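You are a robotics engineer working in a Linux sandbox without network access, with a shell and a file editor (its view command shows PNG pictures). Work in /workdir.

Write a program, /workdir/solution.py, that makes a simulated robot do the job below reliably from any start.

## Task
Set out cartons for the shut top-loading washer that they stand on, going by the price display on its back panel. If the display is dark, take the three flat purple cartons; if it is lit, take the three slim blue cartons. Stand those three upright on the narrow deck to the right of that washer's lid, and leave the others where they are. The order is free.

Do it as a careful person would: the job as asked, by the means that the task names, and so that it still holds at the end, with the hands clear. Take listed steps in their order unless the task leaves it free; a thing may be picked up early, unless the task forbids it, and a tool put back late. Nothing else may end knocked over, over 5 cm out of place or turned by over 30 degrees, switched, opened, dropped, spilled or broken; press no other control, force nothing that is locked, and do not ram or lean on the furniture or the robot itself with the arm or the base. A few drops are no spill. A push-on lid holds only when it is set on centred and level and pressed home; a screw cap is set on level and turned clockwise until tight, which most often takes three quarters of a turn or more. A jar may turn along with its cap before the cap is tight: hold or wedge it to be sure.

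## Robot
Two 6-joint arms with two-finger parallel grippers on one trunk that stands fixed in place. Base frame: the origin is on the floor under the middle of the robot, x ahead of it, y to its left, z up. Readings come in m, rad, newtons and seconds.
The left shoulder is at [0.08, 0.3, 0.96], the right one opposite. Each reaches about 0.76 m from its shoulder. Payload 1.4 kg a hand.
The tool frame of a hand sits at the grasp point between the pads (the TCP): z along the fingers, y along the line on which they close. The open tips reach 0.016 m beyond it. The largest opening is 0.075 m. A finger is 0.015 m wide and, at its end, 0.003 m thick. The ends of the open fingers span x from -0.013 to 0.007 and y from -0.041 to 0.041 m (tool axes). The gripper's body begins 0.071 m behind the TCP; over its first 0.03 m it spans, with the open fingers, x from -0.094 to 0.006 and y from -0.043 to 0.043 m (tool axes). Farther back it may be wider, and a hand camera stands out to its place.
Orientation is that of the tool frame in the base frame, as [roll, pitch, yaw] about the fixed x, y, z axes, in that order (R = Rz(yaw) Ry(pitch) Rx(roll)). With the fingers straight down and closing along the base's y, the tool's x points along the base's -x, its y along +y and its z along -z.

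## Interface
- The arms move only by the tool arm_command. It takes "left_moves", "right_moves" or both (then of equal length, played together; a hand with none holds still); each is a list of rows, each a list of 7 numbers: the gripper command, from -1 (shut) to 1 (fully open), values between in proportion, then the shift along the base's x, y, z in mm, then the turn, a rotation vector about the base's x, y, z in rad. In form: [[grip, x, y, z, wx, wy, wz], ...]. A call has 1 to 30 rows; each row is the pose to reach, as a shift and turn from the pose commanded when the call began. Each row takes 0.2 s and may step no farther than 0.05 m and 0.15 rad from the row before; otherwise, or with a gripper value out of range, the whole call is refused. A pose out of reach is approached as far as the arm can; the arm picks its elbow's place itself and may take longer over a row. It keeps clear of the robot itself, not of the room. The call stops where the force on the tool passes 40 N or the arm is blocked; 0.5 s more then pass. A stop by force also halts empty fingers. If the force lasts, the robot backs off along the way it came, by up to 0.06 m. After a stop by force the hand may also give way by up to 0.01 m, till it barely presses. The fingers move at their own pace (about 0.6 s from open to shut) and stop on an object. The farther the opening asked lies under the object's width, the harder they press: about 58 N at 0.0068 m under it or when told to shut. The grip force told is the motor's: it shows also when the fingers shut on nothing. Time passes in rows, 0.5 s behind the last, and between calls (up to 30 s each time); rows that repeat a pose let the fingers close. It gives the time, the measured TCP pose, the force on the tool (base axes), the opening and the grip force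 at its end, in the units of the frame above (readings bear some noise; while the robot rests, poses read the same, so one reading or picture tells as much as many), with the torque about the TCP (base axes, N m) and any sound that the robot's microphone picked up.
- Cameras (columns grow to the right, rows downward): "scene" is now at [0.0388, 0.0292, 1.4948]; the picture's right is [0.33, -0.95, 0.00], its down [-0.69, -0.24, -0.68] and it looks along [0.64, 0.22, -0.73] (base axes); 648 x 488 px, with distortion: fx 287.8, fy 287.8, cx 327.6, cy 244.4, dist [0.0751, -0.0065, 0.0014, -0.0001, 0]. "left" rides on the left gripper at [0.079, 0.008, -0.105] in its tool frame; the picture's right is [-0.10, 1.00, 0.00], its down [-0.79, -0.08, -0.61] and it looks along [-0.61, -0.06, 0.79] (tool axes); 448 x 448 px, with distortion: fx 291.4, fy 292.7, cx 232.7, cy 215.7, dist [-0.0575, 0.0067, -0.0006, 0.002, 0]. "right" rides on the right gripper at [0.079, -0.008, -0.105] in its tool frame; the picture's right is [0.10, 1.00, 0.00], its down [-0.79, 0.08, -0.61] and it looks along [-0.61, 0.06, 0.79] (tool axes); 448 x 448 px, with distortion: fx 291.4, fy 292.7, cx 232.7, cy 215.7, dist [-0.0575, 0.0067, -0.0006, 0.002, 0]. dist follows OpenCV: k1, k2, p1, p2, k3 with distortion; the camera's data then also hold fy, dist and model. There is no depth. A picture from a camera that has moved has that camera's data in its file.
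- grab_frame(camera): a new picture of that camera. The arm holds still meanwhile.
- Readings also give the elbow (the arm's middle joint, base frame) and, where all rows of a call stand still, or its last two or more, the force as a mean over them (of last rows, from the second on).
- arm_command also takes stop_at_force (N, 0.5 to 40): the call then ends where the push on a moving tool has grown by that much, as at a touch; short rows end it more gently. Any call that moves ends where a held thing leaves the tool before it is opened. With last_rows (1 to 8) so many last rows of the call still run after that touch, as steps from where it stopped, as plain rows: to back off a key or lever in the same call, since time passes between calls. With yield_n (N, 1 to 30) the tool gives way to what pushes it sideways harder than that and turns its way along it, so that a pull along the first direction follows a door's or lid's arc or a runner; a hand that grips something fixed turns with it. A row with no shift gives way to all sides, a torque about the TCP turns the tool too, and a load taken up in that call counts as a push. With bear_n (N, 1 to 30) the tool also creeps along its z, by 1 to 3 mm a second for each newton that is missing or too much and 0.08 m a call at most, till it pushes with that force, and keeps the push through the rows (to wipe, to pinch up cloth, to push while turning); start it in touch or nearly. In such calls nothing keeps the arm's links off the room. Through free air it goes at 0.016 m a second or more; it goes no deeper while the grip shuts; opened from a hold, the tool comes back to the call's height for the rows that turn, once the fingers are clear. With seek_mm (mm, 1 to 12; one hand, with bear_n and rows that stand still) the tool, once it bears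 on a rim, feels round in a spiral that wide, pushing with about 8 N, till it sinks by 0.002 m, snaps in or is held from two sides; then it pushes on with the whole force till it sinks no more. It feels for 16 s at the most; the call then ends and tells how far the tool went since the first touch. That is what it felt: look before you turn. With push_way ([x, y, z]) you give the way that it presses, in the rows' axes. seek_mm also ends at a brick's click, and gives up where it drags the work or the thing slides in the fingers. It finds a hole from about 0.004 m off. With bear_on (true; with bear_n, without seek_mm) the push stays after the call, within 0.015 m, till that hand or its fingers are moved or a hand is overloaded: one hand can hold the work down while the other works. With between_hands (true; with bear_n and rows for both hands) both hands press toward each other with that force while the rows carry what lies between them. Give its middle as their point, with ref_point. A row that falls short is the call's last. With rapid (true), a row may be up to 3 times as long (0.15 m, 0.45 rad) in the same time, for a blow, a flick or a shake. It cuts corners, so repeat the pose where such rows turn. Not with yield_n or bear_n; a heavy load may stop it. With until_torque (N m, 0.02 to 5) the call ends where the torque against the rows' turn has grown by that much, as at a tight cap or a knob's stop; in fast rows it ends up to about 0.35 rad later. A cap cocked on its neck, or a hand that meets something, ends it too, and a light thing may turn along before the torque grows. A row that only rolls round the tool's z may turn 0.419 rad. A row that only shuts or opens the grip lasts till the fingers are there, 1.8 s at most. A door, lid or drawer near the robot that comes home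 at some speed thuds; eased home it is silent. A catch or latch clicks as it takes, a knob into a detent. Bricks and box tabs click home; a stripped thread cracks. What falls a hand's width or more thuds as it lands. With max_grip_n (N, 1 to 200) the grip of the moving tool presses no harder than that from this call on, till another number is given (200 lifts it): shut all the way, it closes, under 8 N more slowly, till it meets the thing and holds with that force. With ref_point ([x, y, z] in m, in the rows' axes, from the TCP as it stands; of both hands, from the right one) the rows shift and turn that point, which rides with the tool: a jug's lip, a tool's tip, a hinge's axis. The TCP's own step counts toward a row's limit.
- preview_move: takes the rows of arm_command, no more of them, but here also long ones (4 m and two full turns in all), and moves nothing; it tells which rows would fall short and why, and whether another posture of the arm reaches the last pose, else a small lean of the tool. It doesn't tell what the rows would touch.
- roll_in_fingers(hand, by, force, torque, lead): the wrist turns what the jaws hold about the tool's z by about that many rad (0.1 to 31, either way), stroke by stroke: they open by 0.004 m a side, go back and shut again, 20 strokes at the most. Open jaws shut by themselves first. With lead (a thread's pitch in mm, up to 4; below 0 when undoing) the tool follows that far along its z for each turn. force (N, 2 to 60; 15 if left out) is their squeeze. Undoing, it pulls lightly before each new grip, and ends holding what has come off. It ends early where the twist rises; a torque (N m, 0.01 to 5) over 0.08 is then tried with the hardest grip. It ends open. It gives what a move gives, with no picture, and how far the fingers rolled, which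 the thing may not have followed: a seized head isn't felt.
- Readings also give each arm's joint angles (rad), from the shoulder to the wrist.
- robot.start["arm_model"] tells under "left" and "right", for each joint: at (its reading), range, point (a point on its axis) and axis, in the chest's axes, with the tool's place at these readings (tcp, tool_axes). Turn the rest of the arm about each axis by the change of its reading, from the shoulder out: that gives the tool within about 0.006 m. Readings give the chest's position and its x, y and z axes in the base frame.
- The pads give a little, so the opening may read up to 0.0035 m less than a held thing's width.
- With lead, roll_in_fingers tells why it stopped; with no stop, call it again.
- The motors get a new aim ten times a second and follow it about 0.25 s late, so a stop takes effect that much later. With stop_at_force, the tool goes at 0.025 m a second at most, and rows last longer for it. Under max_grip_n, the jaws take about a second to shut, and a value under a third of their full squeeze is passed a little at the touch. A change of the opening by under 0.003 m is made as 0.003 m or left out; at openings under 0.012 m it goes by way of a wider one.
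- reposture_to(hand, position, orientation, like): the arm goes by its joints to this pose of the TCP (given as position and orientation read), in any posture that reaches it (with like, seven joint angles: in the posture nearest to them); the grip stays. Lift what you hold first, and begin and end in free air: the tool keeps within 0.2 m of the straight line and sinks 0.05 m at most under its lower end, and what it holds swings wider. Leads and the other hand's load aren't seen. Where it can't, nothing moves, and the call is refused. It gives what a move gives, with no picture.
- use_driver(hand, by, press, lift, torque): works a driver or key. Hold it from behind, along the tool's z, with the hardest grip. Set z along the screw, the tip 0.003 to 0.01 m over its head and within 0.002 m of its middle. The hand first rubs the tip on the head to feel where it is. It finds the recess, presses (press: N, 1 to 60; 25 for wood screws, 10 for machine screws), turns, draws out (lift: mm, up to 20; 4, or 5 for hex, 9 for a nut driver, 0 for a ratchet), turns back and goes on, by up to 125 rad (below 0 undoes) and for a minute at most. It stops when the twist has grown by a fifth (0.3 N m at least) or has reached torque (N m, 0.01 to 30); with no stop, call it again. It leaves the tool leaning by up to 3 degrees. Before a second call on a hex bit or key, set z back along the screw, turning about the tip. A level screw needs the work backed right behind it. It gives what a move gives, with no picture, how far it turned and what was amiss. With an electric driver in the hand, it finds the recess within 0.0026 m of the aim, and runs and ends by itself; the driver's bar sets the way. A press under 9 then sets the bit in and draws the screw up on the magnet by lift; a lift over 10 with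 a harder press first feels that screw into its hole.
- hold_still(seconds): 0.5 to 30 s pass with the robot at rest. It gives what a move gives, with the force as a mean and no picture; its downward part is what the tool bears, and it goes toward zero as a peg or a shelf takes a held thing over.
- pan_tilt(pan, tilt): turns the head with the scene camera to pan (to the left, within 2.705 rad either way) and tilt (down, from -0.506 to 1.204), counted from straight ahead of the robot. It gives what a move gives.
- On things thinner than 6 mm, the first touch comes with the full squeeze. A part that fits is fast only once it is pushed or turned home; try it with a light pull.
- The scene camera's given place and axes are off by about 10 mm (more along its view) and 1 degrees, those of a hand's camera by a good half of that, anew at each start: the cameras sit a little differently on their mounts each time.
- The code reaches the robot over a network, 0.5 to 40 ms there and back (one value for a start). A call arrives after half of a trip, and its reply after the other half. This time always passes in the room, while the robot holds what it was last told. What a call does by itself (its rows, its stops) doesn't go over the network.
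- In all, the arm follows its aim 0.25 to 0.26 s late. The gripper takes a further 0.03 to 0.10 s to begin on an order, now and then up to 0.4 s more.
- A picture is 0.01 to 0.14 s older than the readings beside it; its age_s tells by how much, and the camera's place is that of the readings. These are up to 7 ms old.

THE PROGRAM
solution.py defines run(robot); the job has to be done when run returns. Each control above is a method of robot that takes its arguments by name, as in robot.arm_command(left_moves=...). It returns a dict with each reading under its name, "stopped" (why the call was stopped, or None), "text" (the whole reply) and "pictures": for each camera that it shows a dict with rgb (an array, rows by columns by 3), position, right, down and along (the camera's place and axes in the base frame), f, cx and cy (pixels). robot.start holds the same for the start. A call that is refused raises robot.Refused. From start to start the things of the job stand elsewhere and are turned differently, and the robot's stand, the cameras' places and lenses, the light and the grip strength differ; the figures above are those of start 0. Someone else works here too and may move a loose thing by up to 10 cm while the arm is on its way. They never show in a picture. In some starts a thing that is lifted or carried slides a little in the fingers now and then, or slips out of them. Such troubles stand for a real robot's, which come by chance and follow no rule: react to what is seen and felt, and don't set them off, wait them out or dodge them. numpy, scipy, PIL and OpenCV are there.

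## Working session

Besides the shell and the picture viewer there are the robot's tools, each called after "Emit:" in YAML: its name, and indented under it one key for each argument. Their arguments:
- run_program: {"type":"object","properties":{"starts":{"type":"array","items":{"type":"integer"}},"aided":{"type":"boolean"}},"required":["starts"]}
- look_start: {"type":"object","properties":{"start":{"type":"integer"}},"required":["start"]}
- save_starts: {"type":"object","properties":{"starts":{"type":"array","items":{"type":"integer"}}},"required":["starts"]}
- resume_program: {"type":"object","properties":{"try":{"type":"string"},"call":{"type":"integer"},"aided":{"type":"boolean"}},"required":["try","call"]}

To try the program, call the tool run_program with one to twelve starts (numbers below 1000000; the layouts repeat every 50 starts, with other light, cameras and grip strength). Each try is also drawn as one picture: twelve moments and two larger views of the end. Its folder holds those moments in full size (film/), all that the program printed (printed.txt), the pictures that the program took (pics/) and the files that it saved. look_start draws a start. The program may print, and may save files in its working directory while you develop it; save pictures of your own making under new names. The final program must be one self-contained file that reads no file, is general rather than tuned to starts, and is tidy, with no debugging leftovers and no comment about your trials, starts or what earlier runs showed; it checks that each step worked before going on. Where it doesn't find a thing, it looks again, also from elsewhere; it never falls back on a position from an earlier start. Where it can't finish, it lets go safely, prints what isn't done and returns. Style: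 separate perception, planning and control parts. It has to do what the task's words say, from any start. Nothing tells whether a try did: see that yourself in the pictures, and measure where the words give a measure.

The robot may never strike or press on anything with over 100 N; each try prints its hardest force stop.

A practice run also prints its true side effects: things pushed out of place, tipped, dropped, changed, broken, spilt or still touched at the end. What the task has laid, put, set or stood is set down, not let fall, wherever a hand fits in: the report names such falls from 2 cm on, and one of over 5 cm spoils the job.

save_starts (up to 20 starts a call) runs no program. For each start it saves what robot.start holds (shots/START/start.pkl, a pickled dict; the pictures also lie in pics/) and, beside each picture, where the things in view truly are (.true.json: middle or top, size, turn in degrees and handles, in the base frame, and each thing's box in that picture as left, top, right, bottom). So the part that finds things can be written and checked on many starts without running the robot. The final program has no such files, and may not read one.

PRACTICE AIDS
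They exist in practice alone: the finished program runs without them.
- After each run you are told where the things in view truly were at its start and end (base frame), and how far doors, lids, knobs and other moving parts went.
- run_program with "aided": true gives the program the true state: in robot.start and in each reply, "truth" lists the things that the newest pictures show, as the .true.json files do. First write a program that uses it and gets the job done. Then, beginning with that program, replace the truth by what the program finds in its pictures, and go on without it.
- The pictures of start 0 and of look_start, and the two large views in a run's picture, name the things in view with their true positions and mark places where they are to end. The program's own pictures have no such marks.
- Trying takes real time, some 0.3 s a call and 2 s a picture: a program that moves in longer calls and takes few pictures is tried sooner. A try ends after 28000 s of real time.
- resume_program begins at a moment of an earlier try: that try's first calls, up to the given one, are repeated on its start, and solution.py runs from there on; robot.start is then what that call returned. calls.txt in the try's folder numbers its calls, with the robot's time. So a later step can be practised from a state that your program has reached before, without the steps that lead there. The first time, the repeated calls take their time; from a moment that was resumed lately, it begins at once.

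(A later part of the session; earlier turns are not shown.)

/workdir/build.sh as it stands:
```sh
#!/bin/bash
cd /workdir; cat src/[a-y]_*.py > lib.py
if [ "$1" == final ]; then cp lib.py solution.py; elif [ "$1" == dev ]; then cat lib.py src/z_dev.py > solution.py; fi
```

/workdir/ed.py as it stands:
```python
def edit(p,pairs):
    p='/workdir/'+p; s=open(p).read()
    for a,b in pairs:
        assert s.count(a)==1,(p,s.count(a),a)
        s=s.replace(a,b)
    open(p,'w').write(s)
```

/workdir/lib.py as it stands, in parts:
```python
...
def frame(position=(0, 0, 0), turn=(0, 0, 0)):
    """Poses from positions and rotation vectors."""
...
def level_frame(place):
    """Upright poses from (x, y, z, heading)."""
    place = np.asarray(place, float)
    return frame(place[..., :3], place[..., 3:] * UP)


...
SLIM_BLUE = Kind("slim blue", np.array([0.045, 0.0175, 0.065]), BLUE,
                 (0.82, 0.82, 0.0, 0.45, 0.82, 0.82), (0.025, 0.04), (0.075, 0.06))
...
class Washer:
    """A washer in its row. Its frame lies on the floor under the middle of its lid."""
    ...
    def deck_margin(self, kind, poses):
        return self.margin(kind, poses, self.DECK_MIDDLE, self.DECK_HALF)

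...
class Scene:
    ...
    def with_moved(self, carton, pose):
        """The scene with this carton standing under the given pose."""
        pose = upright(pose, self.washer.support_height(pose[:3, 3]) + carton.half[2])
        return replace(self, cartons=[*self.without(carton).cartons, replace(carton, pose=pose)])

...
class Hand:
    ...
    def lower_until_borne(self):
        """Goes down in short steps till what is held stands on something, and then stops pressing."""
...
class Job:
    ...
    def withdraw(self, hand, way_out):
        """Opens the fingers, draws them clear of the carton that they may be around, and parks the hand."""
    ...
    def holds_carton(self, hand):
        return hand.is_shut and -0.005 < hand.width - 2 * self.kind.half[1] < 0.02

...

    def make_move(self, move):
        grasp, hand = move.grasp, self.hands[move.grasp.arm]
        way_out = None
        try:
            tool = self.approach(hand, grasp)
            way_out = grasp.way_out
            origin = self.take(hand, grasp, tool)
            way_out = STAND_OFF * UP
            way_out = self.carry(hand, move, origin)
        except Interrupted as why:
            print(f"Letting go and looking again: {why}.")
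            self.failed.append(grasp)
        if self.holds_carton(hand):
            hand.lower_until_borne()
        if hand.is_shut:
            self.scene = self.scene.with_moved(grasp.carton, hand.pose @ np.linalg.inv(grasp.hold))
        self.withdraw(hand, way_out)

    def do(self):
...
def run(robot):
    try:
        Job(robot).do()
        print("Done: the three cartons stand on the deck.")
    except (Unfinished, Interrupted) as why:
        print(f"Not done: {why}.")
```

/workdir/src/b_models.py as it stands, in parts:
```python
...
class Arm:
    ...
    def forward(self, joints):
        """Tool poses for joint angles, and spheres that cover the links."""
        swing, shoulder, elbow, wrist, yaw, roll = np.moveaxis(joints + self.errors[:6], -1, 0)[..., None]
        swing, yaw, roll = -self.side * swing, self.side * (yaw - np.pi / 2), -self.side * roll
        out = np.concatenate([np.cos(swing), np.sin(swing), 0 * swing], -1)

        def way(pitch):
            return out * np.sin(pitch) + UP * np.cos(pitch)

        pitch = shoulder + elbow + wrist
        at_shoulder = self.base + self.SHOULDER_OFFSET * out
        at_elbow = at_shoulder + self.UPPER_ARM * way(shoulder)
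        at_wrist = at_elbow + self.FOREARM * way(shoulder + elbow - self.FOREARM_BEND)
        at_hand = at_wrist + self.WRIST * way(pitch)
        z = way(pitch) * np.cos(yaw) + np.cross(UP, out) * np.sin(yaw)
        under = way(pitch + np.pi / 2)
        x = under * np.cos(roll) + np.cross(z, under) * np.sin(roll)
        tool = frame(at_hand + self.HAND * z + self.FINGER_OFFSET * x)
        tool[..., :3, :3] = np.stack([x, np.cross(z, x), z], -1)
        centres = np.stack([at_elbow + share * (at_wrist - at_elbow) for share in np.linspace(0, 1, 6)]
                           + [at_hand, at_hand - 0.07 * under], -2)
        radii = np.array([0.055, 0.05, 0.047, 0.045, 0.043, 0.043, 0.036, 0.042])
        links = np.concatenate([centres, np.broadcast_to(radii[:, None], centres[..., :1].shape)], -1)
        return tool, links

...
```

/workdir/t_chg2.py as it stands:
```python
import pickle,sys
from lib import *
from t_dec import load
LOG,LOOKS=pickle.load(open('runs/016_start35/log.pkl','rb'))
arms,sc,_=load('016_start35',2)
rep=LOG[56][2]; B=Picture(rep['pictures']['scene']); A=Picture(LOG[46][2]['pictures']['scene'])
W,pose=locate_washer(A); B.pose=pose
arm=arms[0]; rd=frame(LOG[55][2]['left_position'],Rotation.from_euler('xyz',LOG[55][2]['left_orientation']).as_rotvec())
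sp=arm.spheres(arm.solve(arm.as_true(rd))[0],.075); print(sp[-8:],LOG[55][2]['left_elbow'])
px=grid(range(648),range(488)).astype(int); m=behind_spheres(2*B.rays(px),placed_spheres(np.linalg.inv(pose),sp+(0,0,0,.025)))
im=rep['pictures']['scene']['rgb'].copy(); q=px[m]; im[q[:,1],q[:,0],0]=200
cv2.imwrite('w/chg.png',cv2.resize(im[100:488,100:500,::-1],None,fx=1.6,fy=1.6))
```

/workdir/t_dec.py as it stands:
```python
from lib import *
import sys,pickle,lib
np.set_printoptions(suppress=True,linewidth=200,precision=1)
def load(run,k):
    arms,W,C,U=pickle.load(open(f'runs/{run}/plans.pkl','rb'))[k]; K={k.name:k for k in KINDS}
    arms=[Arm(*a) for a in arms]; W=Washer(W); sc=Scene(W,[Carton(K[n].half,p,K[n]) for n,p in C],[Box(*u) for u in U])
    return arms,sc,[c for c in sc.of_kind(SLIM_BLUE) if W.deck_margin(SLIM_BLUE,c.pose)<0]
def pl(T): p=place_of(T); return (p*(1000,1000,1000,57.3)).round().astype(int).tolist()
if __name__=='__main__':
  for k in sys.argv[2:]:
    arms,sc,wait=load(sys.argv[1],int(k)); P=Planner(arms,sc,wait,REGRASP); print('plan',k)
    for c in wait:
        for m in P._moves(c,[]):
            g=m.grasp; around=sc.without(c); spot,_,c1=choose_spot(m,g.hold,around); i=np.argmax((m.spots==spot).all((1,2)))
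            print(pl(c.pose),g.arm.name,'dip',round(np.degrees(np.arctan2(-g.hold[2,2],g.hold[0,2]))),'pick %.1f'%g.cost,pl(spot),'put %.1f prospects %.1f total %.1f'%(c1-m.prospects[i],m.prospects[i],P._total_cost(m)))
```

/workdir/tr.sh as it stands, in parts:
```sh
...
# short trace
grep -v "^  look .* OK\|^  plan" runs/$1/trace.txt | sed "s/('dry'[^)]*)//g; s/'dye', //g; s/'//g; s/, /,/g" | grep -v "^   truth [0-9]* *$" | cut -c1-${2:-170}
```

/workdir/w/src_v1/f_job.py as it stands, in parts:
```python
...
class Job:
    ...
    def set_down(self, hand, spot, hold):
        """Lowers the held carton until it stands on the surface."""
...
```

View /workdir/w/chg.png

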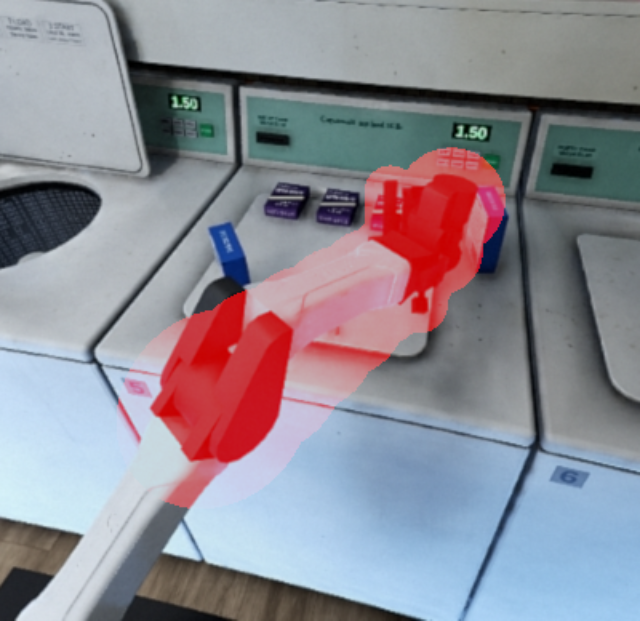

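```bash
cd /workdir && export OMP_NUM_THREADS=1; python - <<'E'
from ed import edit
edit('src/b_models.py',[
("""        centres = np.stack([at_elbow + share * (at_wrist - at_elbow) for share in np.linspace(0, 1, 6)]
                           + [at_hand, at_hand - 0.07 * under], -2)
        radii = np.array([0.055, 0.05, 0.047, 0.045, 0.043, 0.043, 0.036, 0.042])
""","""        elbow_crest = at_elbow + 0.07 * way(shoulder + elbow - 1.2)
        centres = np.stack([at_elbow + share * (at_wrist - at_elbow) for share in np.linspace(0, 1, 6)]
                           + [elbow_crest, at_hand, at_hand - 0.07 * under], -2)
        radii = np.array([0.055, 0.05, 0.047, 0.045, 0.043, 0.043, 0.045, 0.036, 0.042])
""")])
E
./build.sh dev; python t_chg2.py >/dev/null
```

```text
(no output)
```

View /workdir/w/chg.png

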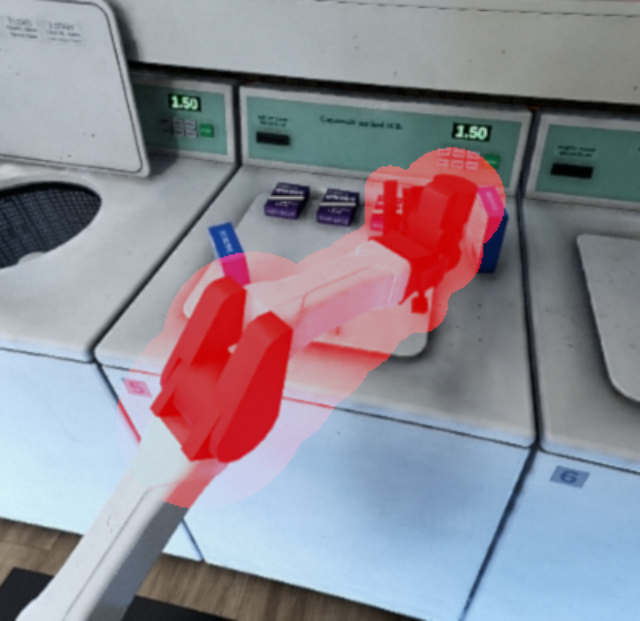

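```bash
cd /workdir && export OMP_NUM_THREADS=1; python - <<'E'
from ed import edit
edit('src/f_job.py',[
("""            self.failed.append(grasp)
        if self.holds_carton(hand):
            hand.lower_until_borne()
        if hand.is_shut:
            self.scene = self.scene.with_moved(grasp.carton, hand.pose @ np.linalg.inv(grasp.hold))
        self.withdraw(hand, way_out)
""","""            self.failed.append(grasp)
        finally:
            self.set_down(hand, grasp)
            self.withdraw(hand, way_out)
"""),
("""    def make_move(self, move):
""","""    def set_down(self, hand, grasp):
        \"\"\"Stands the carton, if it is held, on what is under it, and notes where to look for it.\"\"\"
        if self.holds_carton(hand):
            hand.lower_until_borne()
        if hand.is_shut:
            self.scene = self.scene.with_moved(grasp.carton, hand.pose @ np.linalg.inv(grasp.hold))

    def make_move(self, move):
"""),
("except (Unfinished, Interrupted) as why:","except (Unfinished, Interrupted, robot.Refused) as why:"),
])
E
./build.sh dev; python -c "import solution"
cat > t_near.py <<'E'
# near-miss scan of dev traces
import re,sys,glob,pickle,numpy as np
from lib import *
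for r in sorted(glob.glob(sys.argv[1])):
    LOG,_=pickle.load(open(r+'/log.pkl','rb')); tr=open(r+'/trace.txt').read(); notes=[]
    dye=lambda i:[t for t in LOG[i][2].get('truth') or [] if 'dye' in t['name']]
    for m in re.finditer(r'est (\d+) \[(-?\d+), (-?\d+), (-?\d+)\]',tr):
        i,*p=map(int,m.groups()); T=dye(i)
        if not T: continue
        e=min((np.array(p)-1000*np.array(t['centre']) for t in T),key=np.linalg.norm)
        if np.linalg.norm(e)>10: notes.append(f'est{i}{e.round().astype(int).tolist()}')
    for m in re.finditer(r'lowered (\d+)',tr):
        for t in dye(int(m[1])+1):
            z=1000*t['centre'][2]
            if min(abs(z-973),abs(z-984))>2.5 or t.get('tilt',0)>3: notes.append(f"low{m[1]} z{z:.0f} t{t.get('tilt')}")
    lid=[t for t in LOG[0][2]['truth'] if t['name']=='washer five lid'][0]['centre']; W=Washer(frame((lid[0],lid[1],0)))
    last=max(i for i in range(len(LOG)) if LOG[i][0]=='grab_frame')
    mar=[round(1000*float(W.deck_margin(SLIM_BLUE,level_frame([*t['centre'],np.radians(t['yaw'])])))) for t in dye(last)]
    notes+=[l.strip()[:70] for l in tr.split('\n') if re.search('STOP|SOUND|INT in|FAIL|NOHOLD|Traceback',l)]
    print(r[5:],'moves',tr.count('MOVE'),'cut',tr.count('CUT'),'margins',sorted(mar),*notes)
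E
python t_near.py 'runs/016*'
```

```text
016_start17 moves 4 cut 1 margins [15, 33, 40]
016_start21 moves 4 cut 2 margins [10, 28, 39]
016_start34 moves 3 cut 1 margins [9, 12, 21]
016_start35 moves 4 cut 0 margins [11, 30, 31] est121[-2, 11, -4] INT in check_undisturbed 56 something on the washer has been moved INT in take 56 something on the washer has been moved
016_start36 moves 4 cut 1 margins [11, 22, 28]
016_start37 moves 4 cut 1 margins [16, 30, 33]
016_start38 moves 3 cut 1 margins [12, 13, 14] est34[19, 11, 10] est35[5, 1, 10]
016_start41 moves 6 cut 3 margins [14, 29, 34] est65[-23, -27, -18] est66[-20, -24, -17]
016_start44 moves 3 cut 0 margins [14, 30, 34]
016_start45 moves 3 cut 0 margins [14, 31, 37]
016_start46 moves 3 cut 0 margins [12, 27, 29]
016_start48 moves 3 cut 0 margins [13, 22, 32]
```

Emit:
run_program:
  starts: [100,101,102,103,104,105,106,140,142,147,149,130]
  aided: true

```text
start 100: the program ran to its end; ended at 293 s after 160 calls; force stops 0; side effects: none; picture: runs/017_start100/film.png
truly, at the start (base frame, m): dye catcher box middle [0.51, 0.064, 0.984], turned 108.0 degrees; washer five deck top [0.605, -0.07, 0.908], turned -90.0 degrees; dye catcher box middle [0.587, 0.212, 0.984], turned 108.0 degrees; dye catcher box middle [0.598, 0.33, 0.984], turned -165.0 degrees; washer five lid middle [0.608, 0.207, 0.915], turned to -0.0 degrees (shut 0.0, open 99.0); washer six lid middle [0.608, -0.451, 0.915], turned to -0.0 degrees (shut 0.0, open 99.0); dryer sheet box middle [0.746, 0.33, 0.932], turned -90.0 degrees; dryer sheet box middle [0.746, 0.22, 0.932], turned -90.0 degrees
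truly, at the end (base frame, m): dye catcher box middle [0.705, -0.066, 0.973], turned 15.0 degrees; dye catcher box middle [0.453, -0.067, 0.973], turned 89.0 degrees; dye catcher box middle [0.564, -0.078, 0.973], turned -180.0 degrees; washer six lid middle [0.608, -0.451, 0.915], turned to -0.0 degrees (shut 0.0, open 99.0)
truly, parts that move: washer five lid turns from 0 (shut) to 99 (open) degrees: -0 at the start, -0 to -0 on the way, -0 at the end; washer six lid turns from 0 (shut) to 99 (open) degrees: -0 at the start, -0 to -0 on the way, -0 at the end; washer five start button slides from 0 (shut) to 2 (open) mm: -0 at the start, -0 to -0 on the way, -0 at the end; washer five heavy button slides from 0 (shut) to 2 (open) mm: -0 at the start, -0 to -0 on the way, -0 at the end; washer five cold button slides from 0 (shut) to 2 (open) mm: -0 at the start, -0 to -0 on the way, -0 at the end; washer five rinse button slides from 0 (shut) to 2 (open) mm: -0 at the start, -0 to -0 on the way, -0 at the end; washer five warm button slides from 0 (shut) to 2 (open) mm: -0 at the start, -0 to -0 on the way, -0 at the end; washer five gentle button slides from 0 (shut) to 2 (open) mm: -0 at the start, -0 to -0 on the way, -0 at the end
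The display is lit: the slim blue cartons are wanted.
Setting the carton down on the way: it has slid in the fingers.
Done: the three cartons stand on the deck.

start 101: the program ran to its end; ended at 233 s after 123 calls; force stops 0; side effects: none; picture: runs/017_start101/film.png
truly, at the start (base frame, m): dye catcher box middle [0.484, 0.131, 0.984], turned 140.0 degrees; washer five deck top [0.555, -0.07, 0.908], turned -90.0 degrees; dye catcher box middle [0.47, 0.238, 0.984], turned -19.0 degrees; dye catcher box middle [0.461, 0.337, 0.984], turned -155.0 degrees; washer five lid middle [0.558, 0.207, 0.915], turned to -0.0 degrees (shut 0.0, open 99.0); washer six lid middle [0.558, -0.451, 0.915], turned to -0.0 degrees (shut 0.0, open 99.0); dryer sheet box middle [0.63, 0.253, 0.932], turned -90.0 degrees; dryer sheet box middle [0.63, 0.363, 0.932], turned -90.0 degrees; dryer sheet box middle [0.63, 0.143, 0.932], turned -90.0 degrees
truly, at the end (base frame, m): dye catcher box middle [0.417, -0.071, 0.973], turned 136.0 degrees; washer five deck top [0.555, -0.07, 0.908], turned -90.0 degrees; dye catcher box middle [0.677, -0.071, 0.973], turned -16.0 degrees; dye catcher box middle [0.517, -0.067, 0.973], turned 89.0 degrees; washer six lid middle [0.558, -0.451, 0.915], turned to -0.0 degrees (shut 0.0, open 99.0); dryer sheet box middle [0.63, 0.363, 0.932], turned -90.0 degrees
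truly, parts that move: washer five lid turns from 0 (shut) to 99 (open) degrees: -0 at the start, -0 to -0 on the way, -0 at the end; washer six lid turns from 0 (shut) to 99 (open) degrees: -0 at the start, -0 to -0 on the way, -0 at the end; washer five gentle button slides from 0 (shut) to 2 (open) mm: -0 at the start, -0 to -0 on the way, -0 at the end; washer five hot button slides from 0 (shut) to 2 (open) mm: -0 at the start, -0 to -0 on the way, -0 at the end; washer five rinse button slides from 0 (shut) to 2 (open) mm: -0 at the start, -0 to -0 on the way, -0 at the end; washer five warm button slides from 0 (shut) to 2 (open) mm: -0 at the start, -0 to -0 on the way, -0 at the end; washer five heavy button slides from 0 (shut) to 2 (open) mm: -0 at the start, -0 to -0 on the way, -0 at the end; washer five cold button slides from 0 (shut) to 2 (open) mm: -0 at the start, -0 to -0 on the way, -0 at the end
The display is lit: the slim blue cartons are wanted.
Done: the three cartons stand on the deck.

start 102: the program ran to its end; ended at 275 s after 148 calls; force stops 0; side effects: none; picture: runs/017_start102/film.png
truly, at the start (base frame, m): dye catcher box middle [0.508, 0.088, 0.984], turned 45.0 degrees; washer five deck top [0.555, -0.02, 0.908], turned -90.0 degrees; dye catcher box middle [0.486, 0.207, 0.984], turned 5.0 degrees; dye catcher box middle [0.517, 0.418, 0.984], turned 30.0 degrees; washer five lid middle [0.558, 0.257, 0.915], turned to -0.0 degrees (shut 0.0, open 99.0); washer six lid middle [0.558, -0.401, 0.915], turned to -0.0 degrees (shut 0.0, open 99.0); dryer sheet box middle [0.665, 0.27, 0.932], turned -90.0 degrees; dryer sheet box middle [0.665, 0.38, 0.932], turned -90.0 degrees; dryer sheet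 box middle [0.665, 0.16, 0.932], turned -90.0 degrees
truly, at the end (base frame, m): dye catcher box middle [0.657, -0.02, 0.973], turned 0.0 degrees; dye catcher box middle [0.52, -0.03, 0.973], turned 0.0 degrees; dye catcher box middle [0.403, -0.021, 0.973], turned -91.0 degrees; washer six lid middle [0.558, -0.401, 0.915], turned to -0.0 degrees (shut 0.0, open 99.0)
truly, parts that move: washer five lid turns from 0 (shut) to 99 (open) degrees: -0 at the start, -0 to -0 on the way, -0 at the end; washer six lid turns from 0 (shut) to 99 (open) degrees: -0 at the start, -0 to -0 on the way, -0 at the end; washer five start button slides from 0 (shut) to 2 (open) mm: -0 at the start, -0 to -0 on the way, -0 at the end; washer five heavy button slides from 0 (shut) to 2 (open) mm: -0 at the start, -0 to -0 on the way, -0 at the end; washer five cold button slides from 0 (shut) to 2 (open) mm: -0 at the start, -0 to -0 on the way, -0 at the end; washer five rinse button slides from 0 (shut) to 2 (open) mm: -0 at the start, -0 to -0 on the way, -0 at the end; washer five warm button slides from 0 (shut) to 2 (open) mm: -0 at the start, -0 to -0 on the way, -0 at the end; washer five gentle button slides from 0 (shut) to 2 (open) mm: -0 at the start, -0 to -0 on the way, -0 at the end
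The display is lit: the slim blue cartons are wanted.
Setting the carton down on the way: it has slid in the fingers.
Done: the three cartons stand on the deck.

start 103: the program ran to its end; ended at 225 s after 121 calls; force stops 0; side effects: none; picture: runs/017_start103/film.png
truly, at the start (base frame, m): dye catcher box middle [0.674, 0.006, 0.984], turned -10.0 degrees; washer five deck top [0.655, -0.12, 0.908], turned -90.0 degrees; dye catcher box middle [0.621, 0.105, 0.984], turned 19.0 degrees; dye catcher box middle [0.581, 0.235, 0.984], turned -13.0 degrees; washer five lid middle [0.658, 0.157, 0.915], turned to -0.0 degrees (shut 0.0, open 99.0); washer six lid middle [0.658, -0.501, 0.915], turned to -0.0 degrees (shut 0.0, open 99.0)
truly, at the end (base frame, m): dye catcher box middle [0.598, -0.122, 0.973], turned -15.0 degrees; dye catcher box middle [0.737, -0.119, 0.973], turned 15.0 degrees; dye catcher box middle [0.499, -0.122, 0.973], turned -75.0 degrees; washer six lid middle [0.658, -0.501, 0.915], turned to -0.0 degrees (shut 0.0, open 99.0)
truly, parts that move: washer five lid turns from 0 (shut) to 99 (open) degrees: -0 at the start, -0 to -0 on the way, -0 at the end; washer six lid turns from 0 (shut) to 99 (open) degrees: -0 at the start, -0 to -0 on the way, -0 at the end; washer five heavy button slides from 0 (shut) to 2 (open) mm: -0 at the start, -0 to -0 on the way, -0 at the end; washer five start button slides from 0 (shut) to 2 (open) mm: -0 at the start, -0 to -0 on the way, -0 at the end; washer five cold button slides from 0 (shut) to 2 (open) mm: -0 at the start, -0 to -0 on the way, -0 at the end; washer five rinse button slides from 0 (shut) to 2 (open) mm: -0 at the start, -0 to -0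 on the way, -0 at the end; washer five warm button slides from 0 (shut) to 2 (open) mm: -0 at the start, -0 to -0 on the way, -0 at the end; washer five gentle button slides from 0 (shut) to 2 (open) mm: -0 at the start, -0 to -0 on the way, -0 at the end
The display is lit: the slim blue cartons are wanted.
Done: the three cartons stand on the deck.

start 104: the program ran to its end; ended at 209 s after 109 calls; force stops 0; side effects: none; picture: runs/017_start104/film.png
truly, at the start (base frame, m): dye catcher box middle [0.634, 0.043, 0.984], turned 80.0 degrees; washer five deck top [0.605, -0.07, 0.908], turned -90.0 degrees; dye catcher box middle [0.532, 0.043, 0.984], turned 111.0 degrees; dye catcher box middle [0.592, 0.27, 0.984], turned 140.0 degrees; washer five lid middle [0.608, 0.207, 0.915], turned to -0.0 degrees (shut 0.0, open 99.0); washer six lid middle [0.608, -0.451, 0.915], turned to -0.0 degrees (shut 0.0, open 99.0); dryer sheet box middle [0.733, 0.33, 0.932], turned -90.0 degrees; dryer sheet box middle [0.733, 0.22, 0.932], turned -90.0 degrees
truly, at the end (base frame, m): dye catcher box middle [0.725, -0.067, 0.973], turned 30.0 degrees; washer five deck top [0.605, -0.07, 0.908], turned -90.0 degrees; dye catcher box middle [0.452, -0.067, 0.973], turned 90.0 degrees; dye catcher box middle [0.61, -0.068, 0.973], turned 121.0 degrees; washer six lid middle [0.608, -0.451, 0.915], turned to -0.0 degrees (shut 0.0, open 99.0)
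truly, parts that move: washer five lid turns from 0 (shut) to 99 (open) degrees: -0 at the start, -0 to -0 on the way, -0 at the end; washer six lid turns from 0 (shut) to 99 (open) degrees: -0 at the start, -0 to -0 on the way, -0 at the end; washer five gentle button slides from 0 (shut) to 2 (open) mm: -0 at the start, -0 to -0 on the way, -0 at the end; washer five hot button slides from 0 (shut) to 2 (open) mm: -0 at the start, -0 to -0 on the way, -0 at the end; washer five rinse button slides from 0 (shut) to 2 (open) mm: -0 at the start, -0 to -0 on the way, -0 at the end; washer five warm button slides from 0 (shut) to 2 (open) mm: -0 at the start, -0 to -0 on the way, -0 at the end; washer five heavy button slides from 0 (shut) to 2 (open) mm: -0 at the start, -0 to -0 on the way, -0 at the end; washer five cold button slides from 0 (shut) to 2 (open) mm: -0 at the start, -0 to -0 on the way, -0 at the end
The display is lit: the slim blue cartons are wanted.
Done: the three cartons stand on the deck.

start 105: the program ran to its end; ended at 228 s after 123 calls; force stops 0; side effects: none; picture: runs/017_start105/film.png
truly, at the start (base frame, m): dye catcher box middle [0.543, -0.004, 0.984], turned 179.0 degrees; washer five deck top [0.605, -0.12, 0.908], turned -90.0 degrees; dye catcher box middle [0.546, 0.111, 0.984], turned 150.0 degrees; dye catcher box middle [0.506, 0.267, 0.984], turned 62.0 degrees; washer five lid middle [0.608, 0.157, 0.915], turned to -0.0 degrees (shut 0.0, open 99.0); washer six lid middle [0.608, -0.501, 0.915], turned to -0.0 degrees (shut 0.0, open 99.0); dryer sheet box middle [0.68, 0.244, 0.932], turned -90.0 degrees; dryer sheet box middle [0.68, 0.134, 0.932], turned -90.0 degrees
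truly, at the end (base frame, m): dye catcher box middle [0.706, -0.119, 0.973], turned 180.0 degrees; dye catcher box middle [0.566, -0.12, 0.973], turned 165.0 degrees; dye catcher box middle [0.45, -0.122, 0.973], turned -91.0 degrees; washer six lid middle [0.608, -0.501, 0.915], turned to -0.0 degrees (shut 0.0, open 99.0)
truly, parts that move: washer five lid turns from 0 (shut) to 99 (open) degrees: -0 at the start, -0 to -0 on the way, -0 at the end; washer six lid turns from 0 (shut) to 99 (open) degrees: -0 at the start, -0 to -0 on the way, -0 at the end; washer five gentle button slides from 0 (shut) to 2 (open) mm: -0 at the start, -0 to -0 on the way, -0 at the end; washer five rinse button slides from 0 (shut) to 2 (open) mm: -0 at the start, -0 to -0 on the way, -0 at the end; washer five hot button slides from 0 (shut) to 2 (open) mm: -0 at the start, -0 to -0 on the way, -0 at the end; washer five warm button slides from 0 (shut) to 2 (open) mm: -0 at the start, -0 to -0 on the way, -0 at the end; washer five heavy button slides from 0 (shut) to 2 (open) mm: -0 at the start, -0 to -0 on the way, -0 at the end; washer five cold button slides from 0 (shut) to 2 (open) mm: -0 at the start, -0 to -0 on the way, -0 at the end
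The display is lit: the slim blue cartons are wanted.
Done: the three cartons stand on the deck.

start 106: the program ran to its end; ended at 221 s after 115 calls; force stops 0; side effects: none; picture: runs/017_start106/film.png
truly, at the start (base frame, m): dye catcher box middle [0.519, 0.08, 0.984], turned -113.0 degrees; washer five deck top [0.655, -0.07, 0.908], turned -90.0 degrees; dye catcher box middle [0.641, 0.162, 0.984], turned -66.0 degrees; dye catcher box middle [0.623, 0.362, 0.984], turned -30.0 degrees; washer five lid middle [0.658, 0.207, 0.915], turned to -0.0 degrees (shut 0.0, open 99.0); washer six lid middle [0.658, -0.451, 0.915], turned to -0.0 degrees (shut 0.0, open 99.0)
truly, at the end (base frame, m): dye catcher box middle [0.741, -0.071, 0.973], turned -165.0 degrees; dye catcher box middle [0.597, -0.073, 0.973], turned -16.0 degrees; dye catcher box middle [0.501, -0.073, 0.973], turned -75.0 degrees; washer six lid middle [0.658, -0.451, 0.915], turned to -0.0 degrees (shut 0.0, open 99.0)
truly, parts that move: washer five lid turns from 0 (shut) to 99 (open) degrees: -0 at the start, -0 to -0 on the way, -0 at the end; washer six lid turns from 0 (shut) to 99 (open) degrees: -0 at the start, -0 to -0 on the way, -0 at the end; washer five gentle button slides from 0 (shut) to 2 (open) mm: -0 at the start, -0 to -0 on the way, -0 at the end; washer five rinse button slides from 0 (shut) to 2 (open) mm: -0 at the start, -0 to -0 on the way, -0 at the end; washer five hot button slides from 0 (shut) to 2 (open) mm: -0 at the start, -0 to -0 on the way, -0 at the end; washer five heavy button slides from 0 (shut) to 2 (open) mm: -0 at the start, -0 to -0 on the way, -0 at the end; washer five warm button slides from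 0 (shut) to 2 (open) mm: -0 at the start, -0 to -0 on the way, -0 at the end; washer five cold button slides from 0 (shut) to 2 (open) mm: -0 at the start, -0 to -0 on the way, -0 at the end
The display is lit: the slim blue cartons are wanted.
Done: the three cartons stand on the deck.

start 140: the program ran to its end; ended at 165 s after 81 calls; force stops 0; side effects: none; picture: runs/017_start140/film.png
truly, at the start (base frame, m): dye catcher box middle [0.541, 0.064, 0.984], turned 4.0 degrees; washer five deck top [0.555, -0.12, 0.908], turned -90.0 degrees; dye catcher box middle [0.44, 0.168, 0.984], turned 82.0 degrees; dye catcher box middle [0.578, 0.249, 0.984], turned -97.0 degrees; washer six lid middle [0.558, -0.501, 0.915], turned to -0.0 degrees (shut 0.0, open 99.0)
truly, at the end (base frame, m): dye catcher box middle [0.501, -0.096, 0.973], turned -48.0 degrees; washer five deck top [0.555, -0.12, 0.908], turned -90.0 degrees; dye catcher box middle [0.44, 0.168, 0.984], turned 82.0 degrees; dye catcher box middle [0.578, 0.249, 0.984], turned -97.0 degrees; washer six lid middle [0.558, -0.501, 0.915], turned to -0.0 degrees (shut 0.0, open 99.0)
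truly, parts that move: washer six lid turns from 0 (shut) to 99 (open) degrees: -0 at the start, -0 to -0 on the way, -0 at the end; washer five lid turns from 0 (shut) to 99 (open) degrees: -0 at the start, -0 to -0 on the way, -0 at the end; washer five hot button slides from 0 (shut) to 2 (open) mm: -0 at the start, -0 to -0 on the way, -0 at the end; washer five warm button slides from 0 (shut) to 2 (open) mm: -0 at the start, -0 to -0 on the way, -0 at the end; washer five gentle button slides from 0 (shut) to 2 (open) mm: -0 at the start, -0 to -0 on the way, -0 at the end; washer five rinse button slides from 0 (shut) to 2 (open) mm: -0 at the start, -0 to -0 on the way, -0 at the end; washer five cold button slides from 0 (shut) to 2 (open) mm: -0 at the start, -0 to -0 on the way, -0 at the end; washer five heavy button slides from 0 (shut) to 2 (open) mm: -0 at the start, -0 to -0 on the way, -0 at the end
The display is lit: the slim blue cartons are wanted.
Setting the carton down on the way: it has slid in the fingers.
Setting the carton down on the way: the way is blocked.
Not done: no way was found to bring the last 3 of the cartons to the deck.

start 142: the program ran to its end; ended at 218 s after 118 calls; force stops 0; side effects: none; picture: runs/017_start142/film.png
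truly, at the start (base frame, m): dye catcher box middle [0.573, 0.068, 0.984], turned -13.0 degrees; washer five deck top [0.605, -0.07, 0.908], turned -90.0 degrees; dye catcher box middle [0.567, 0.218, 0.984], turned -172.0 degrees; dye catcher box middle [0.558, 0.29, 0.984], turned -18.0 degrees; washer five lid middle [0.608, 0.207, 0.915], turned to -0.0 degrees (shut 0.0, open 99.0); washer six lid middle [0.608, -0.451, 0.915], turned to -0.0 degrees (shut 0.0, open 99.0); dryer sheet box middle [0.68, 0.301, 0.932], turned -90.0 degrees; dryer sheet box middle [0.68, 0.191, 0.932], turned -90.0 degrees; dryer sheet box middle [0.68, 0.081, 0.932], turned -90.0 degrees
truly, at the end (base frame, m): dye catcher box middle [0.706, -0.073, 0.973], turned -2.0 degrees; dye catcher box middle [0.567, -0.081, 0.973], turned 179.0 degrees; dye catcher box middle [0.452, -0.073, 0.973], turned -91.0 degrees; washer six lid middle [0.608, -0.451, 0.915], turned to -0.0 degrees (shut 0.0, open 99.0)
truly, parts that move: washer five lid turns from 0 (shut) to 99 (open) degrees: -0 at the start, -0 to -0 on the way, -0 at the end; washer six lid turns from 0 (shut) to 99 (open) degrees: -0 at the start, -0 to -0 on the way, -0 at the end; washer five hot button slides from 0 (shut) to 2 (open) mm: -0 at the start, -0 to -0 on the way, -0 at the end; washer five gentle button slides from 0 (shut) to 2 (open) mm: -0 at the start, -0 to -0 on the way, -0 at the end; washer five warm button slides from 0 (shut) to 2 (open) mm: -0 at the start, -0 to -0 on the way, -0 at the end; washer five rinse button slides from 0 (shut) to 2 (open) mm: -0 at the start, -0 to -0 on the way, -0 at the end; washer five heavy button slides from 0 (shut) to 2 (open) mm: -0 at the start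, -0 to -0 on the way, -0 at the end; washer five cold button slides from 0 (shut) to 2 (open) mm: -0 at the start, -0 to -0 on the way, -0 at the end
The display is lit: the slim blue cartons are wanted.
Done: the three cartons stand on the deck.

start 147: the program ran to its end; ended at 210 s after 108 calls; force stops 0; side effects: none; picture: runs/017_start147/film.png
truly, at the start (base frame, m): dye catcher box middle [0.536, 0.124, 0.984], turned -13.0 degrees; washer five deck top [0.555, -0.02, 0.908], turned -90.0 degrees; dye catcher box middle [0.435, 0.209, 0.984], turned -78.0 degrees; dye catcher box middle [0.623, 0.223, 0.984], turned 89.0 degrees; washer five lid middle [0.558, 0.257, 0.915], turned to -0.0 degrees (shut 0.0, open 99.0); washer six lid middle [0.558, -0.401, 0.915], turned to -0.0 degrees (shut 0.0, open 99.0); dryer sheet box middle [0.703, 0.27, 0.932], turned -90.0 degrees; dryer sheet box middle [0.703, 0.38, 0.932], turned -90.0 degrees; dryer sheet box middle [0.703, 0.16, 0.932], turned -90.0 degrees
truly, at the end (base frame, m): dye catcher box middle [0.437, -0.024, 0.973], turned -15.0 degrees; washer five deck top [0.555, -0.02, 0.908], turned -90.0 degrees; dye catcher box middle [0.558, -0.018, 0.973], turned -75.0 degrees; dye catcher box middle [0.678, -0.021, 0.973], turned 165.0 degrees; washer six lid middle [0.558, -0.401, 0.915], turned to -0.0 degrees (shut 0.0, open 99.0); washer five lid middle [0.558, 0.257, 0.915], turned to -0.0 degrees (shut 0.0, open 99.0)
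truly, parts that move: washer five lid turns from 0 (shut) to 99 (open) degrees: -0 at the start, -0 to -0 on the way, -0 at the end; washer six lid turns from 0 (shut) to 99 (open) degrees: -0 at the start, -0 to -0 on the way, -0 at the end; washer five hot button slides from 0 (shut) to 2 (open) mm: -0 at the start, -0 to -0 on the way, -0 at the end; washer five gentle button slides from 0 (shut) to 2 (open) mm: -0 at the start, -0 to -0 on the way, -0 at the end; washer five warm button slides from 0 (shut) to 2 (open) mm: -0 at the start, -0 to -0 on the way, -0 at the end; washer five rinse button slides from 0 (shut) to 2 (open) mm: -0 at the start, -0 to -0 on the way, -0 at the end; washer five heavy button slides from 0 (shut) to 2 (open) mm: -0 at the start, -0 to -0 on the way, -0 at the end; washer five cold button slides from 0 (shut) to 2 (open) mm: -0 at the start, -0 to -0 on the way, -0 at the end
The display is lit: the slim blue cartons are wanted.
Done: the three cartons stand on the deck.

start 149: the program ran to its end; ended at 275 s after 154 calls; force stops 0; side effects: none; picture: runs/017_start149/film.png
truly, at the start (base frame, m): dye catcher box middle [0.473, 0.007, 0.984], turned -148.0 degrees; washer five deck top [0.555, -0.12, 0.908], turned -90.0 degrees; dye catcher box middle [0.499, 0.148, 0.984], turned 109.0 degrees; dye catcher box middle [0.521, 0.3, 0.984], turned 32.0 degrees; washer five lid middle [0.558, 0.157, 0.915], turned to -0.0 degrees (shut 0.0, open 99.0); washer six lid middle [0.558, -0.501, 0.915], turned to -0.0 degrees (shut 0.0, open 99.0); dryer sheet box middle [0.682, 0.28, 0.932], turned -90.0 degrees; dryer sheet box middle [0.682, 0.17, 0.932], turned -90.0 degrees
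truly, at the end (base frame, m): dye catcher box middle [0.657, -0.122, 0.973], turned 180.0 degrees; dye catcher box middle [0.516, -0.124, 0.973], turned 0.0 degrees; dye catcher box middle [0.4, -0.124, 0.973], turned -91.0 degrees; washer six lid middle [0.558, -0.501, 0.915], turned to -0.0 degrees (shut 0.0, open 99.0)
truly, parts that move: washer five lid turns from 0 (shut) to 99 (open) degrees: -0 at the start, -0 to -0 on the way, -0 at the end; washer six lid turns from 0 (shut) to 99 (open) degrees: -0 at the start, -0 to -0 on the way, -0 at the end; washer five start button slides from 0 (shut) to 2 (open) mm: -0 at the start, -0 to -0 on the way, -0 at the end; washer five cold button slides from 0 (shut) to 2 (open) mm: -0 at the start, -0 to -0 on the way, -0 at the end; washer five heavy button slides from 0 (shut) to 2 (open) mm: -0 at the start, -0 to -0 on the way, -0 at the end; washer five gentle button slides from 0 (shut) to 2 (open) mm: -0 at the start, -0 to -0 on the way, -0 at the end; washer five rinse button slides from 0 (shut) to 2 (open) mm: -0 at the start, -0 to -0 on the way, -0 at the end; washer five hot button slides from 0 (shut) to 2 (open) mm: -0 at the start, -0 to -0 on the way, -0 at the end
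The display is lit: the slim blue cartons are wanted.
Setting the carton down on the way: it has slid in the fingers.
Done: the three cartons stand on the deck.

start 130: the program ran to its end; ended at 224 s after 121 calls; force stops 0; side effects: none; picture: runs/017_start130/film.png
truly, at the start (base frame, m): dye catcher box middle [0.54, -0.124, 0.984], turned 0.0 degrees; washer five deck top [0.655, -0.22, 0.908], turned -90.0 degrees; dye catcher box middle [0.571, -0.031, 0.984], turned -20.0 degrees; dye catcher box middle [0.559, 0.146, 0.984], turned -167.0 degrees; washer five lid middle [0.658, 0.057, 0.915], turned to -0.0 degrees (shut 0.0, open 99.0)
truly, at the end (base frame, m): dye catcher box middle [0.757, -0.22, 0.973], turned 0.0 degrees; dye catcher box middle [0.637, -0.21, 0.973], turned 0.0 degrees; dye catcher box middle [0.518, -0.221, 0.973], turned 135.0 degrees; washer six lid middle [0.658, -0.601, 0.915], turned to -0.0 degrees (shut 0.0, open 99.0)
truly, parts that move: washer five lid turns from 0 (shut) to 99 (open) degrees: -0 at the start, -0 to -0 on the way, -0 at the end; washer six lid turns from 0 (shut) to 99 (open) degrees: -0 at the start, -0 to -0 on the way, -0 at the end; washer five gentle button slides from 0 (shut) to 2 (open) mm: -0 at the start, -0 to -0 on the way, -0 at the end; washer five rinse button slides from 0 (shut) to 2 (open) mm: -0 at the start, -0 to -0 on the way, -0 at the end; washer five hot button slides from 0 (shut) to 2 (open) mm: -0 at the start, -0 to -0 on the way, -0 at the end; washer five heavy button slides from 0 (shut) to 2 (open) mm: -0 at the start, -0 to -0 on the way, -0 at the end; washer five warm button slides from 0 (shut) to 2 (open) mm: -0 at the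 start, -0 to -0 on the way, -0 at the end; washer five cold button slides from 0 (shut) to 2 (open) mm: -0 at the start, -0 to -0 on the way, -0 at the end
The display is lit: the slim blue cartons are wanted.
Done: the three cartons stand on the deck.
```

```bash
cd /workdir && export OMP_NUM_THREADS=1; grep -v "^  look .* OK" runs/017_start140/trace.txt | sed "s/('dry'[^)]*)//g; s/'dye', //g; s/'//g; s/, /,/g" | cut -c1-170; python t_near.py 'runs/017*' 2>&1 | tail -14; cat t_why.py | head -40
```

```text
   truth 0 (541,64,984,4,0) (440,168,984,82,0) (578,249,984,-97,0)
survey 5 [[538,63,984]-176,[434,168,984]84,[571,249,984]-101] 5 margins []
   truth 7   
survey 12 [[544,63,984]-176,[441,168,984]84,[578,249,984]-100] 5 margins []
MOVE right [544,63,984]-176 dip 30 skew 5 open 0.06  cost 3.8 to deck
  fingers 23 0 -> 0.0348 [524,59,1010]9
   truth 26 (540,63,999,6,1)
  est 26 [543,63,1000]8 tilt [ 0. -0.] hold [-19.  -2.  25.] w 0.0348
  plan [658,-120,973]15 cost 16.7
   truth 29 (536,-46,984,12,1)
  est 29 [540,-47,984]12 tilt [1. 1.] hold [-14.  -0.  45.] w 0.0342
  plan [658,-120,973]15 cost 15.6
  CUT SHORT
  est 30 [540,-47,984]12 tilt [1. 1.] hold [-14.  -0.  45.] w 0.0342
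  plan [540,-77,973]12 cost 19.8
   truth 33 (536,-75,1002,12,1)
  est 33 [540,-75,1001]12 tilt [1. 0.] hold [-14.  -0.  44.] w 0.0342
  plan [540,-77,973]12 cost 19.7
  lowered 40 [529,-78,1015]12 F [-0.2,1.0,1.9,2.3,2.1]
   truth 41 (541,-76,973,12,1)
  fingers 42 0.06 -> 0.0602 [529,-78,1016]12
   truth 45 (541,-76,973,13,0)
survey 45 [[542,-76,973]14,[441,168,984]85,[578,249,984]-100] 5 margins []
MOVE left [542,-76,973]14 dip 15 skew 0 open 0.075  cost 0.6 to deck
  fingers 56 0 -> 0.0342 [521,-82,1006]12
   truth 59 (542,-79,998,12,1)
  est 59 [541,-78,1011]12 tilt [0. 1.] hold [-19.   0.  33.] w 0.0342
  plan [538,-120,973]-90 cost 33.1
   truth 62 (493,-87,990,-8,1)
  est 62 [492,-85,996]-8 tilt [1. 1.] hold [-18.   0.  34.] w 0.0342
  plan [538,-120,973]-90 cost 32.0
   truth 65 (491,-93,991,-28,3)
  est 65 [490,-94,993]-28 tilt [0. 0.] hold [-17.   0.  35.] w 0.0342
  plan [538,-120,973]-90 cost 32.5
   truth 68 (499,-97,997,-48,4)
  est 68 [498,-98,996]-49 tilt [1. 0.] hold [-16.   0.  35.] w 0.0342
  plan [538,-120,973]-90 cost 187.7
  CUT SHORT
  est 69 [498,-99,996]-49 tilt [-1.  0.] hold [-17.   0.  34.] w 0.0342
  plan [498,-98,973]-49 cost 20.3
  lowered 76 [489,-87,1007]-49 F [2.6,1.9,1.7,2.4,-0.1]
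   truth 77 (502,-97,974,-49,2)
  fingers 78 0.06 -> 0.0602 [489,-87,1007]-49
   truth 81 (501,-96,973,-48,0)
survey 81 [[501,-99,973]-49,[441,168,984]84,[578,249,984]-101] 5 margins []
017_start100 moves 4 cut 1 margins [12, 27, 35] est68[6, -8, 1]
017_start101 moves 3 cut 0 margins [12, 15, 30] low37 z976 t4
017_start102 moves 4 cut 1 margins [14, 33, 42]
017_start103 moves 3 cut 0 margins [10, 29, 30]
017_start104 moves 3 cut 0 margins [10, 12, 19]
017_start105 moves 3 cut 0 margins [13, 31, 41]
017_start106 moves 3 cut 0 margins [9, 28, 30]
017_start130 moves 3 cut 0 margins [15, 32, 42]
Traceback (most recent call last):
  File "/workdir/t_near.py", line 16, in <module>
    lid=[t for t in LOG[0][2]['truth'] if t['name']=='washer five lid'][0]['centre']; W=Washer(frame((lid[0],lid[1],0)))
        ~~~~~~~~~~~~~~~~~~~~~~~~~~~~~~~~~~~~~~~~~~~~~~~~~~~~~~~~~~~~~~~^^^
IndexError: list index out of range
from t_plan import *
for s in map(int,sys.argv[1:]):
    sc=true_scene(s); arms=[Arm('left',1),Arm('right',-1)]
    print('==',s,sc.washer.pose[:2,3],[(c.kind.name[:4],(1000*c.pose[:2,3]).round().astype(int).tolist(),hd(c.pose)) for c in sc.cartons])
    for k in range(6):
        wait=[c for c in sc.cartons if c.kind is SLIM_BLUE and sc.washer.deck_margin(c.kind,c.pose)<0]
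        if not wait: break
        sc=replace(sc,unseen=hidden_places(np.array([.04,.03,1.49]),wait) if len(sc.cartons)<6 else [])
        P=Planner(arms,sc,wait); m=P.best_move([])
        if m is None:
            for c in wait:
                gs,picks=P._grasps(c,sc)
                print('  carton',c.pose[:2,3],hd(c.pose),'picks L',np.minimum(picks[:18],999).round(),'R',np.minimum(picks[18:],999).round())
                for mv in P._moves(c,[]):
                    g=mv.grasp; ar=sc.without(c); spot,way,cost=choose_spot(mv,g.hold,ar)
                    st,en=hovering(SLIM_BLUE,np.array([g.tool@np.linalg.inv(g.hold),spot])); r,cc=plan_carry(g.arm,SLIM_BLUE,g.hold,st,en,ar)
                    print('     ',g.arm.name,round(g.cost,1),round(cost,1),round(cc,1),'prospects',mv.prospects.min().round(1),spot[:3,3],hd(spot))
            break
        g=m.grasp; ar=sc.without(g.carton); spot,way,c=choose_spot(m,g.hold,ar)
        sc=replace(sc,cartons=ar.cartons+[replace(g.carton,pose=spot)])
```

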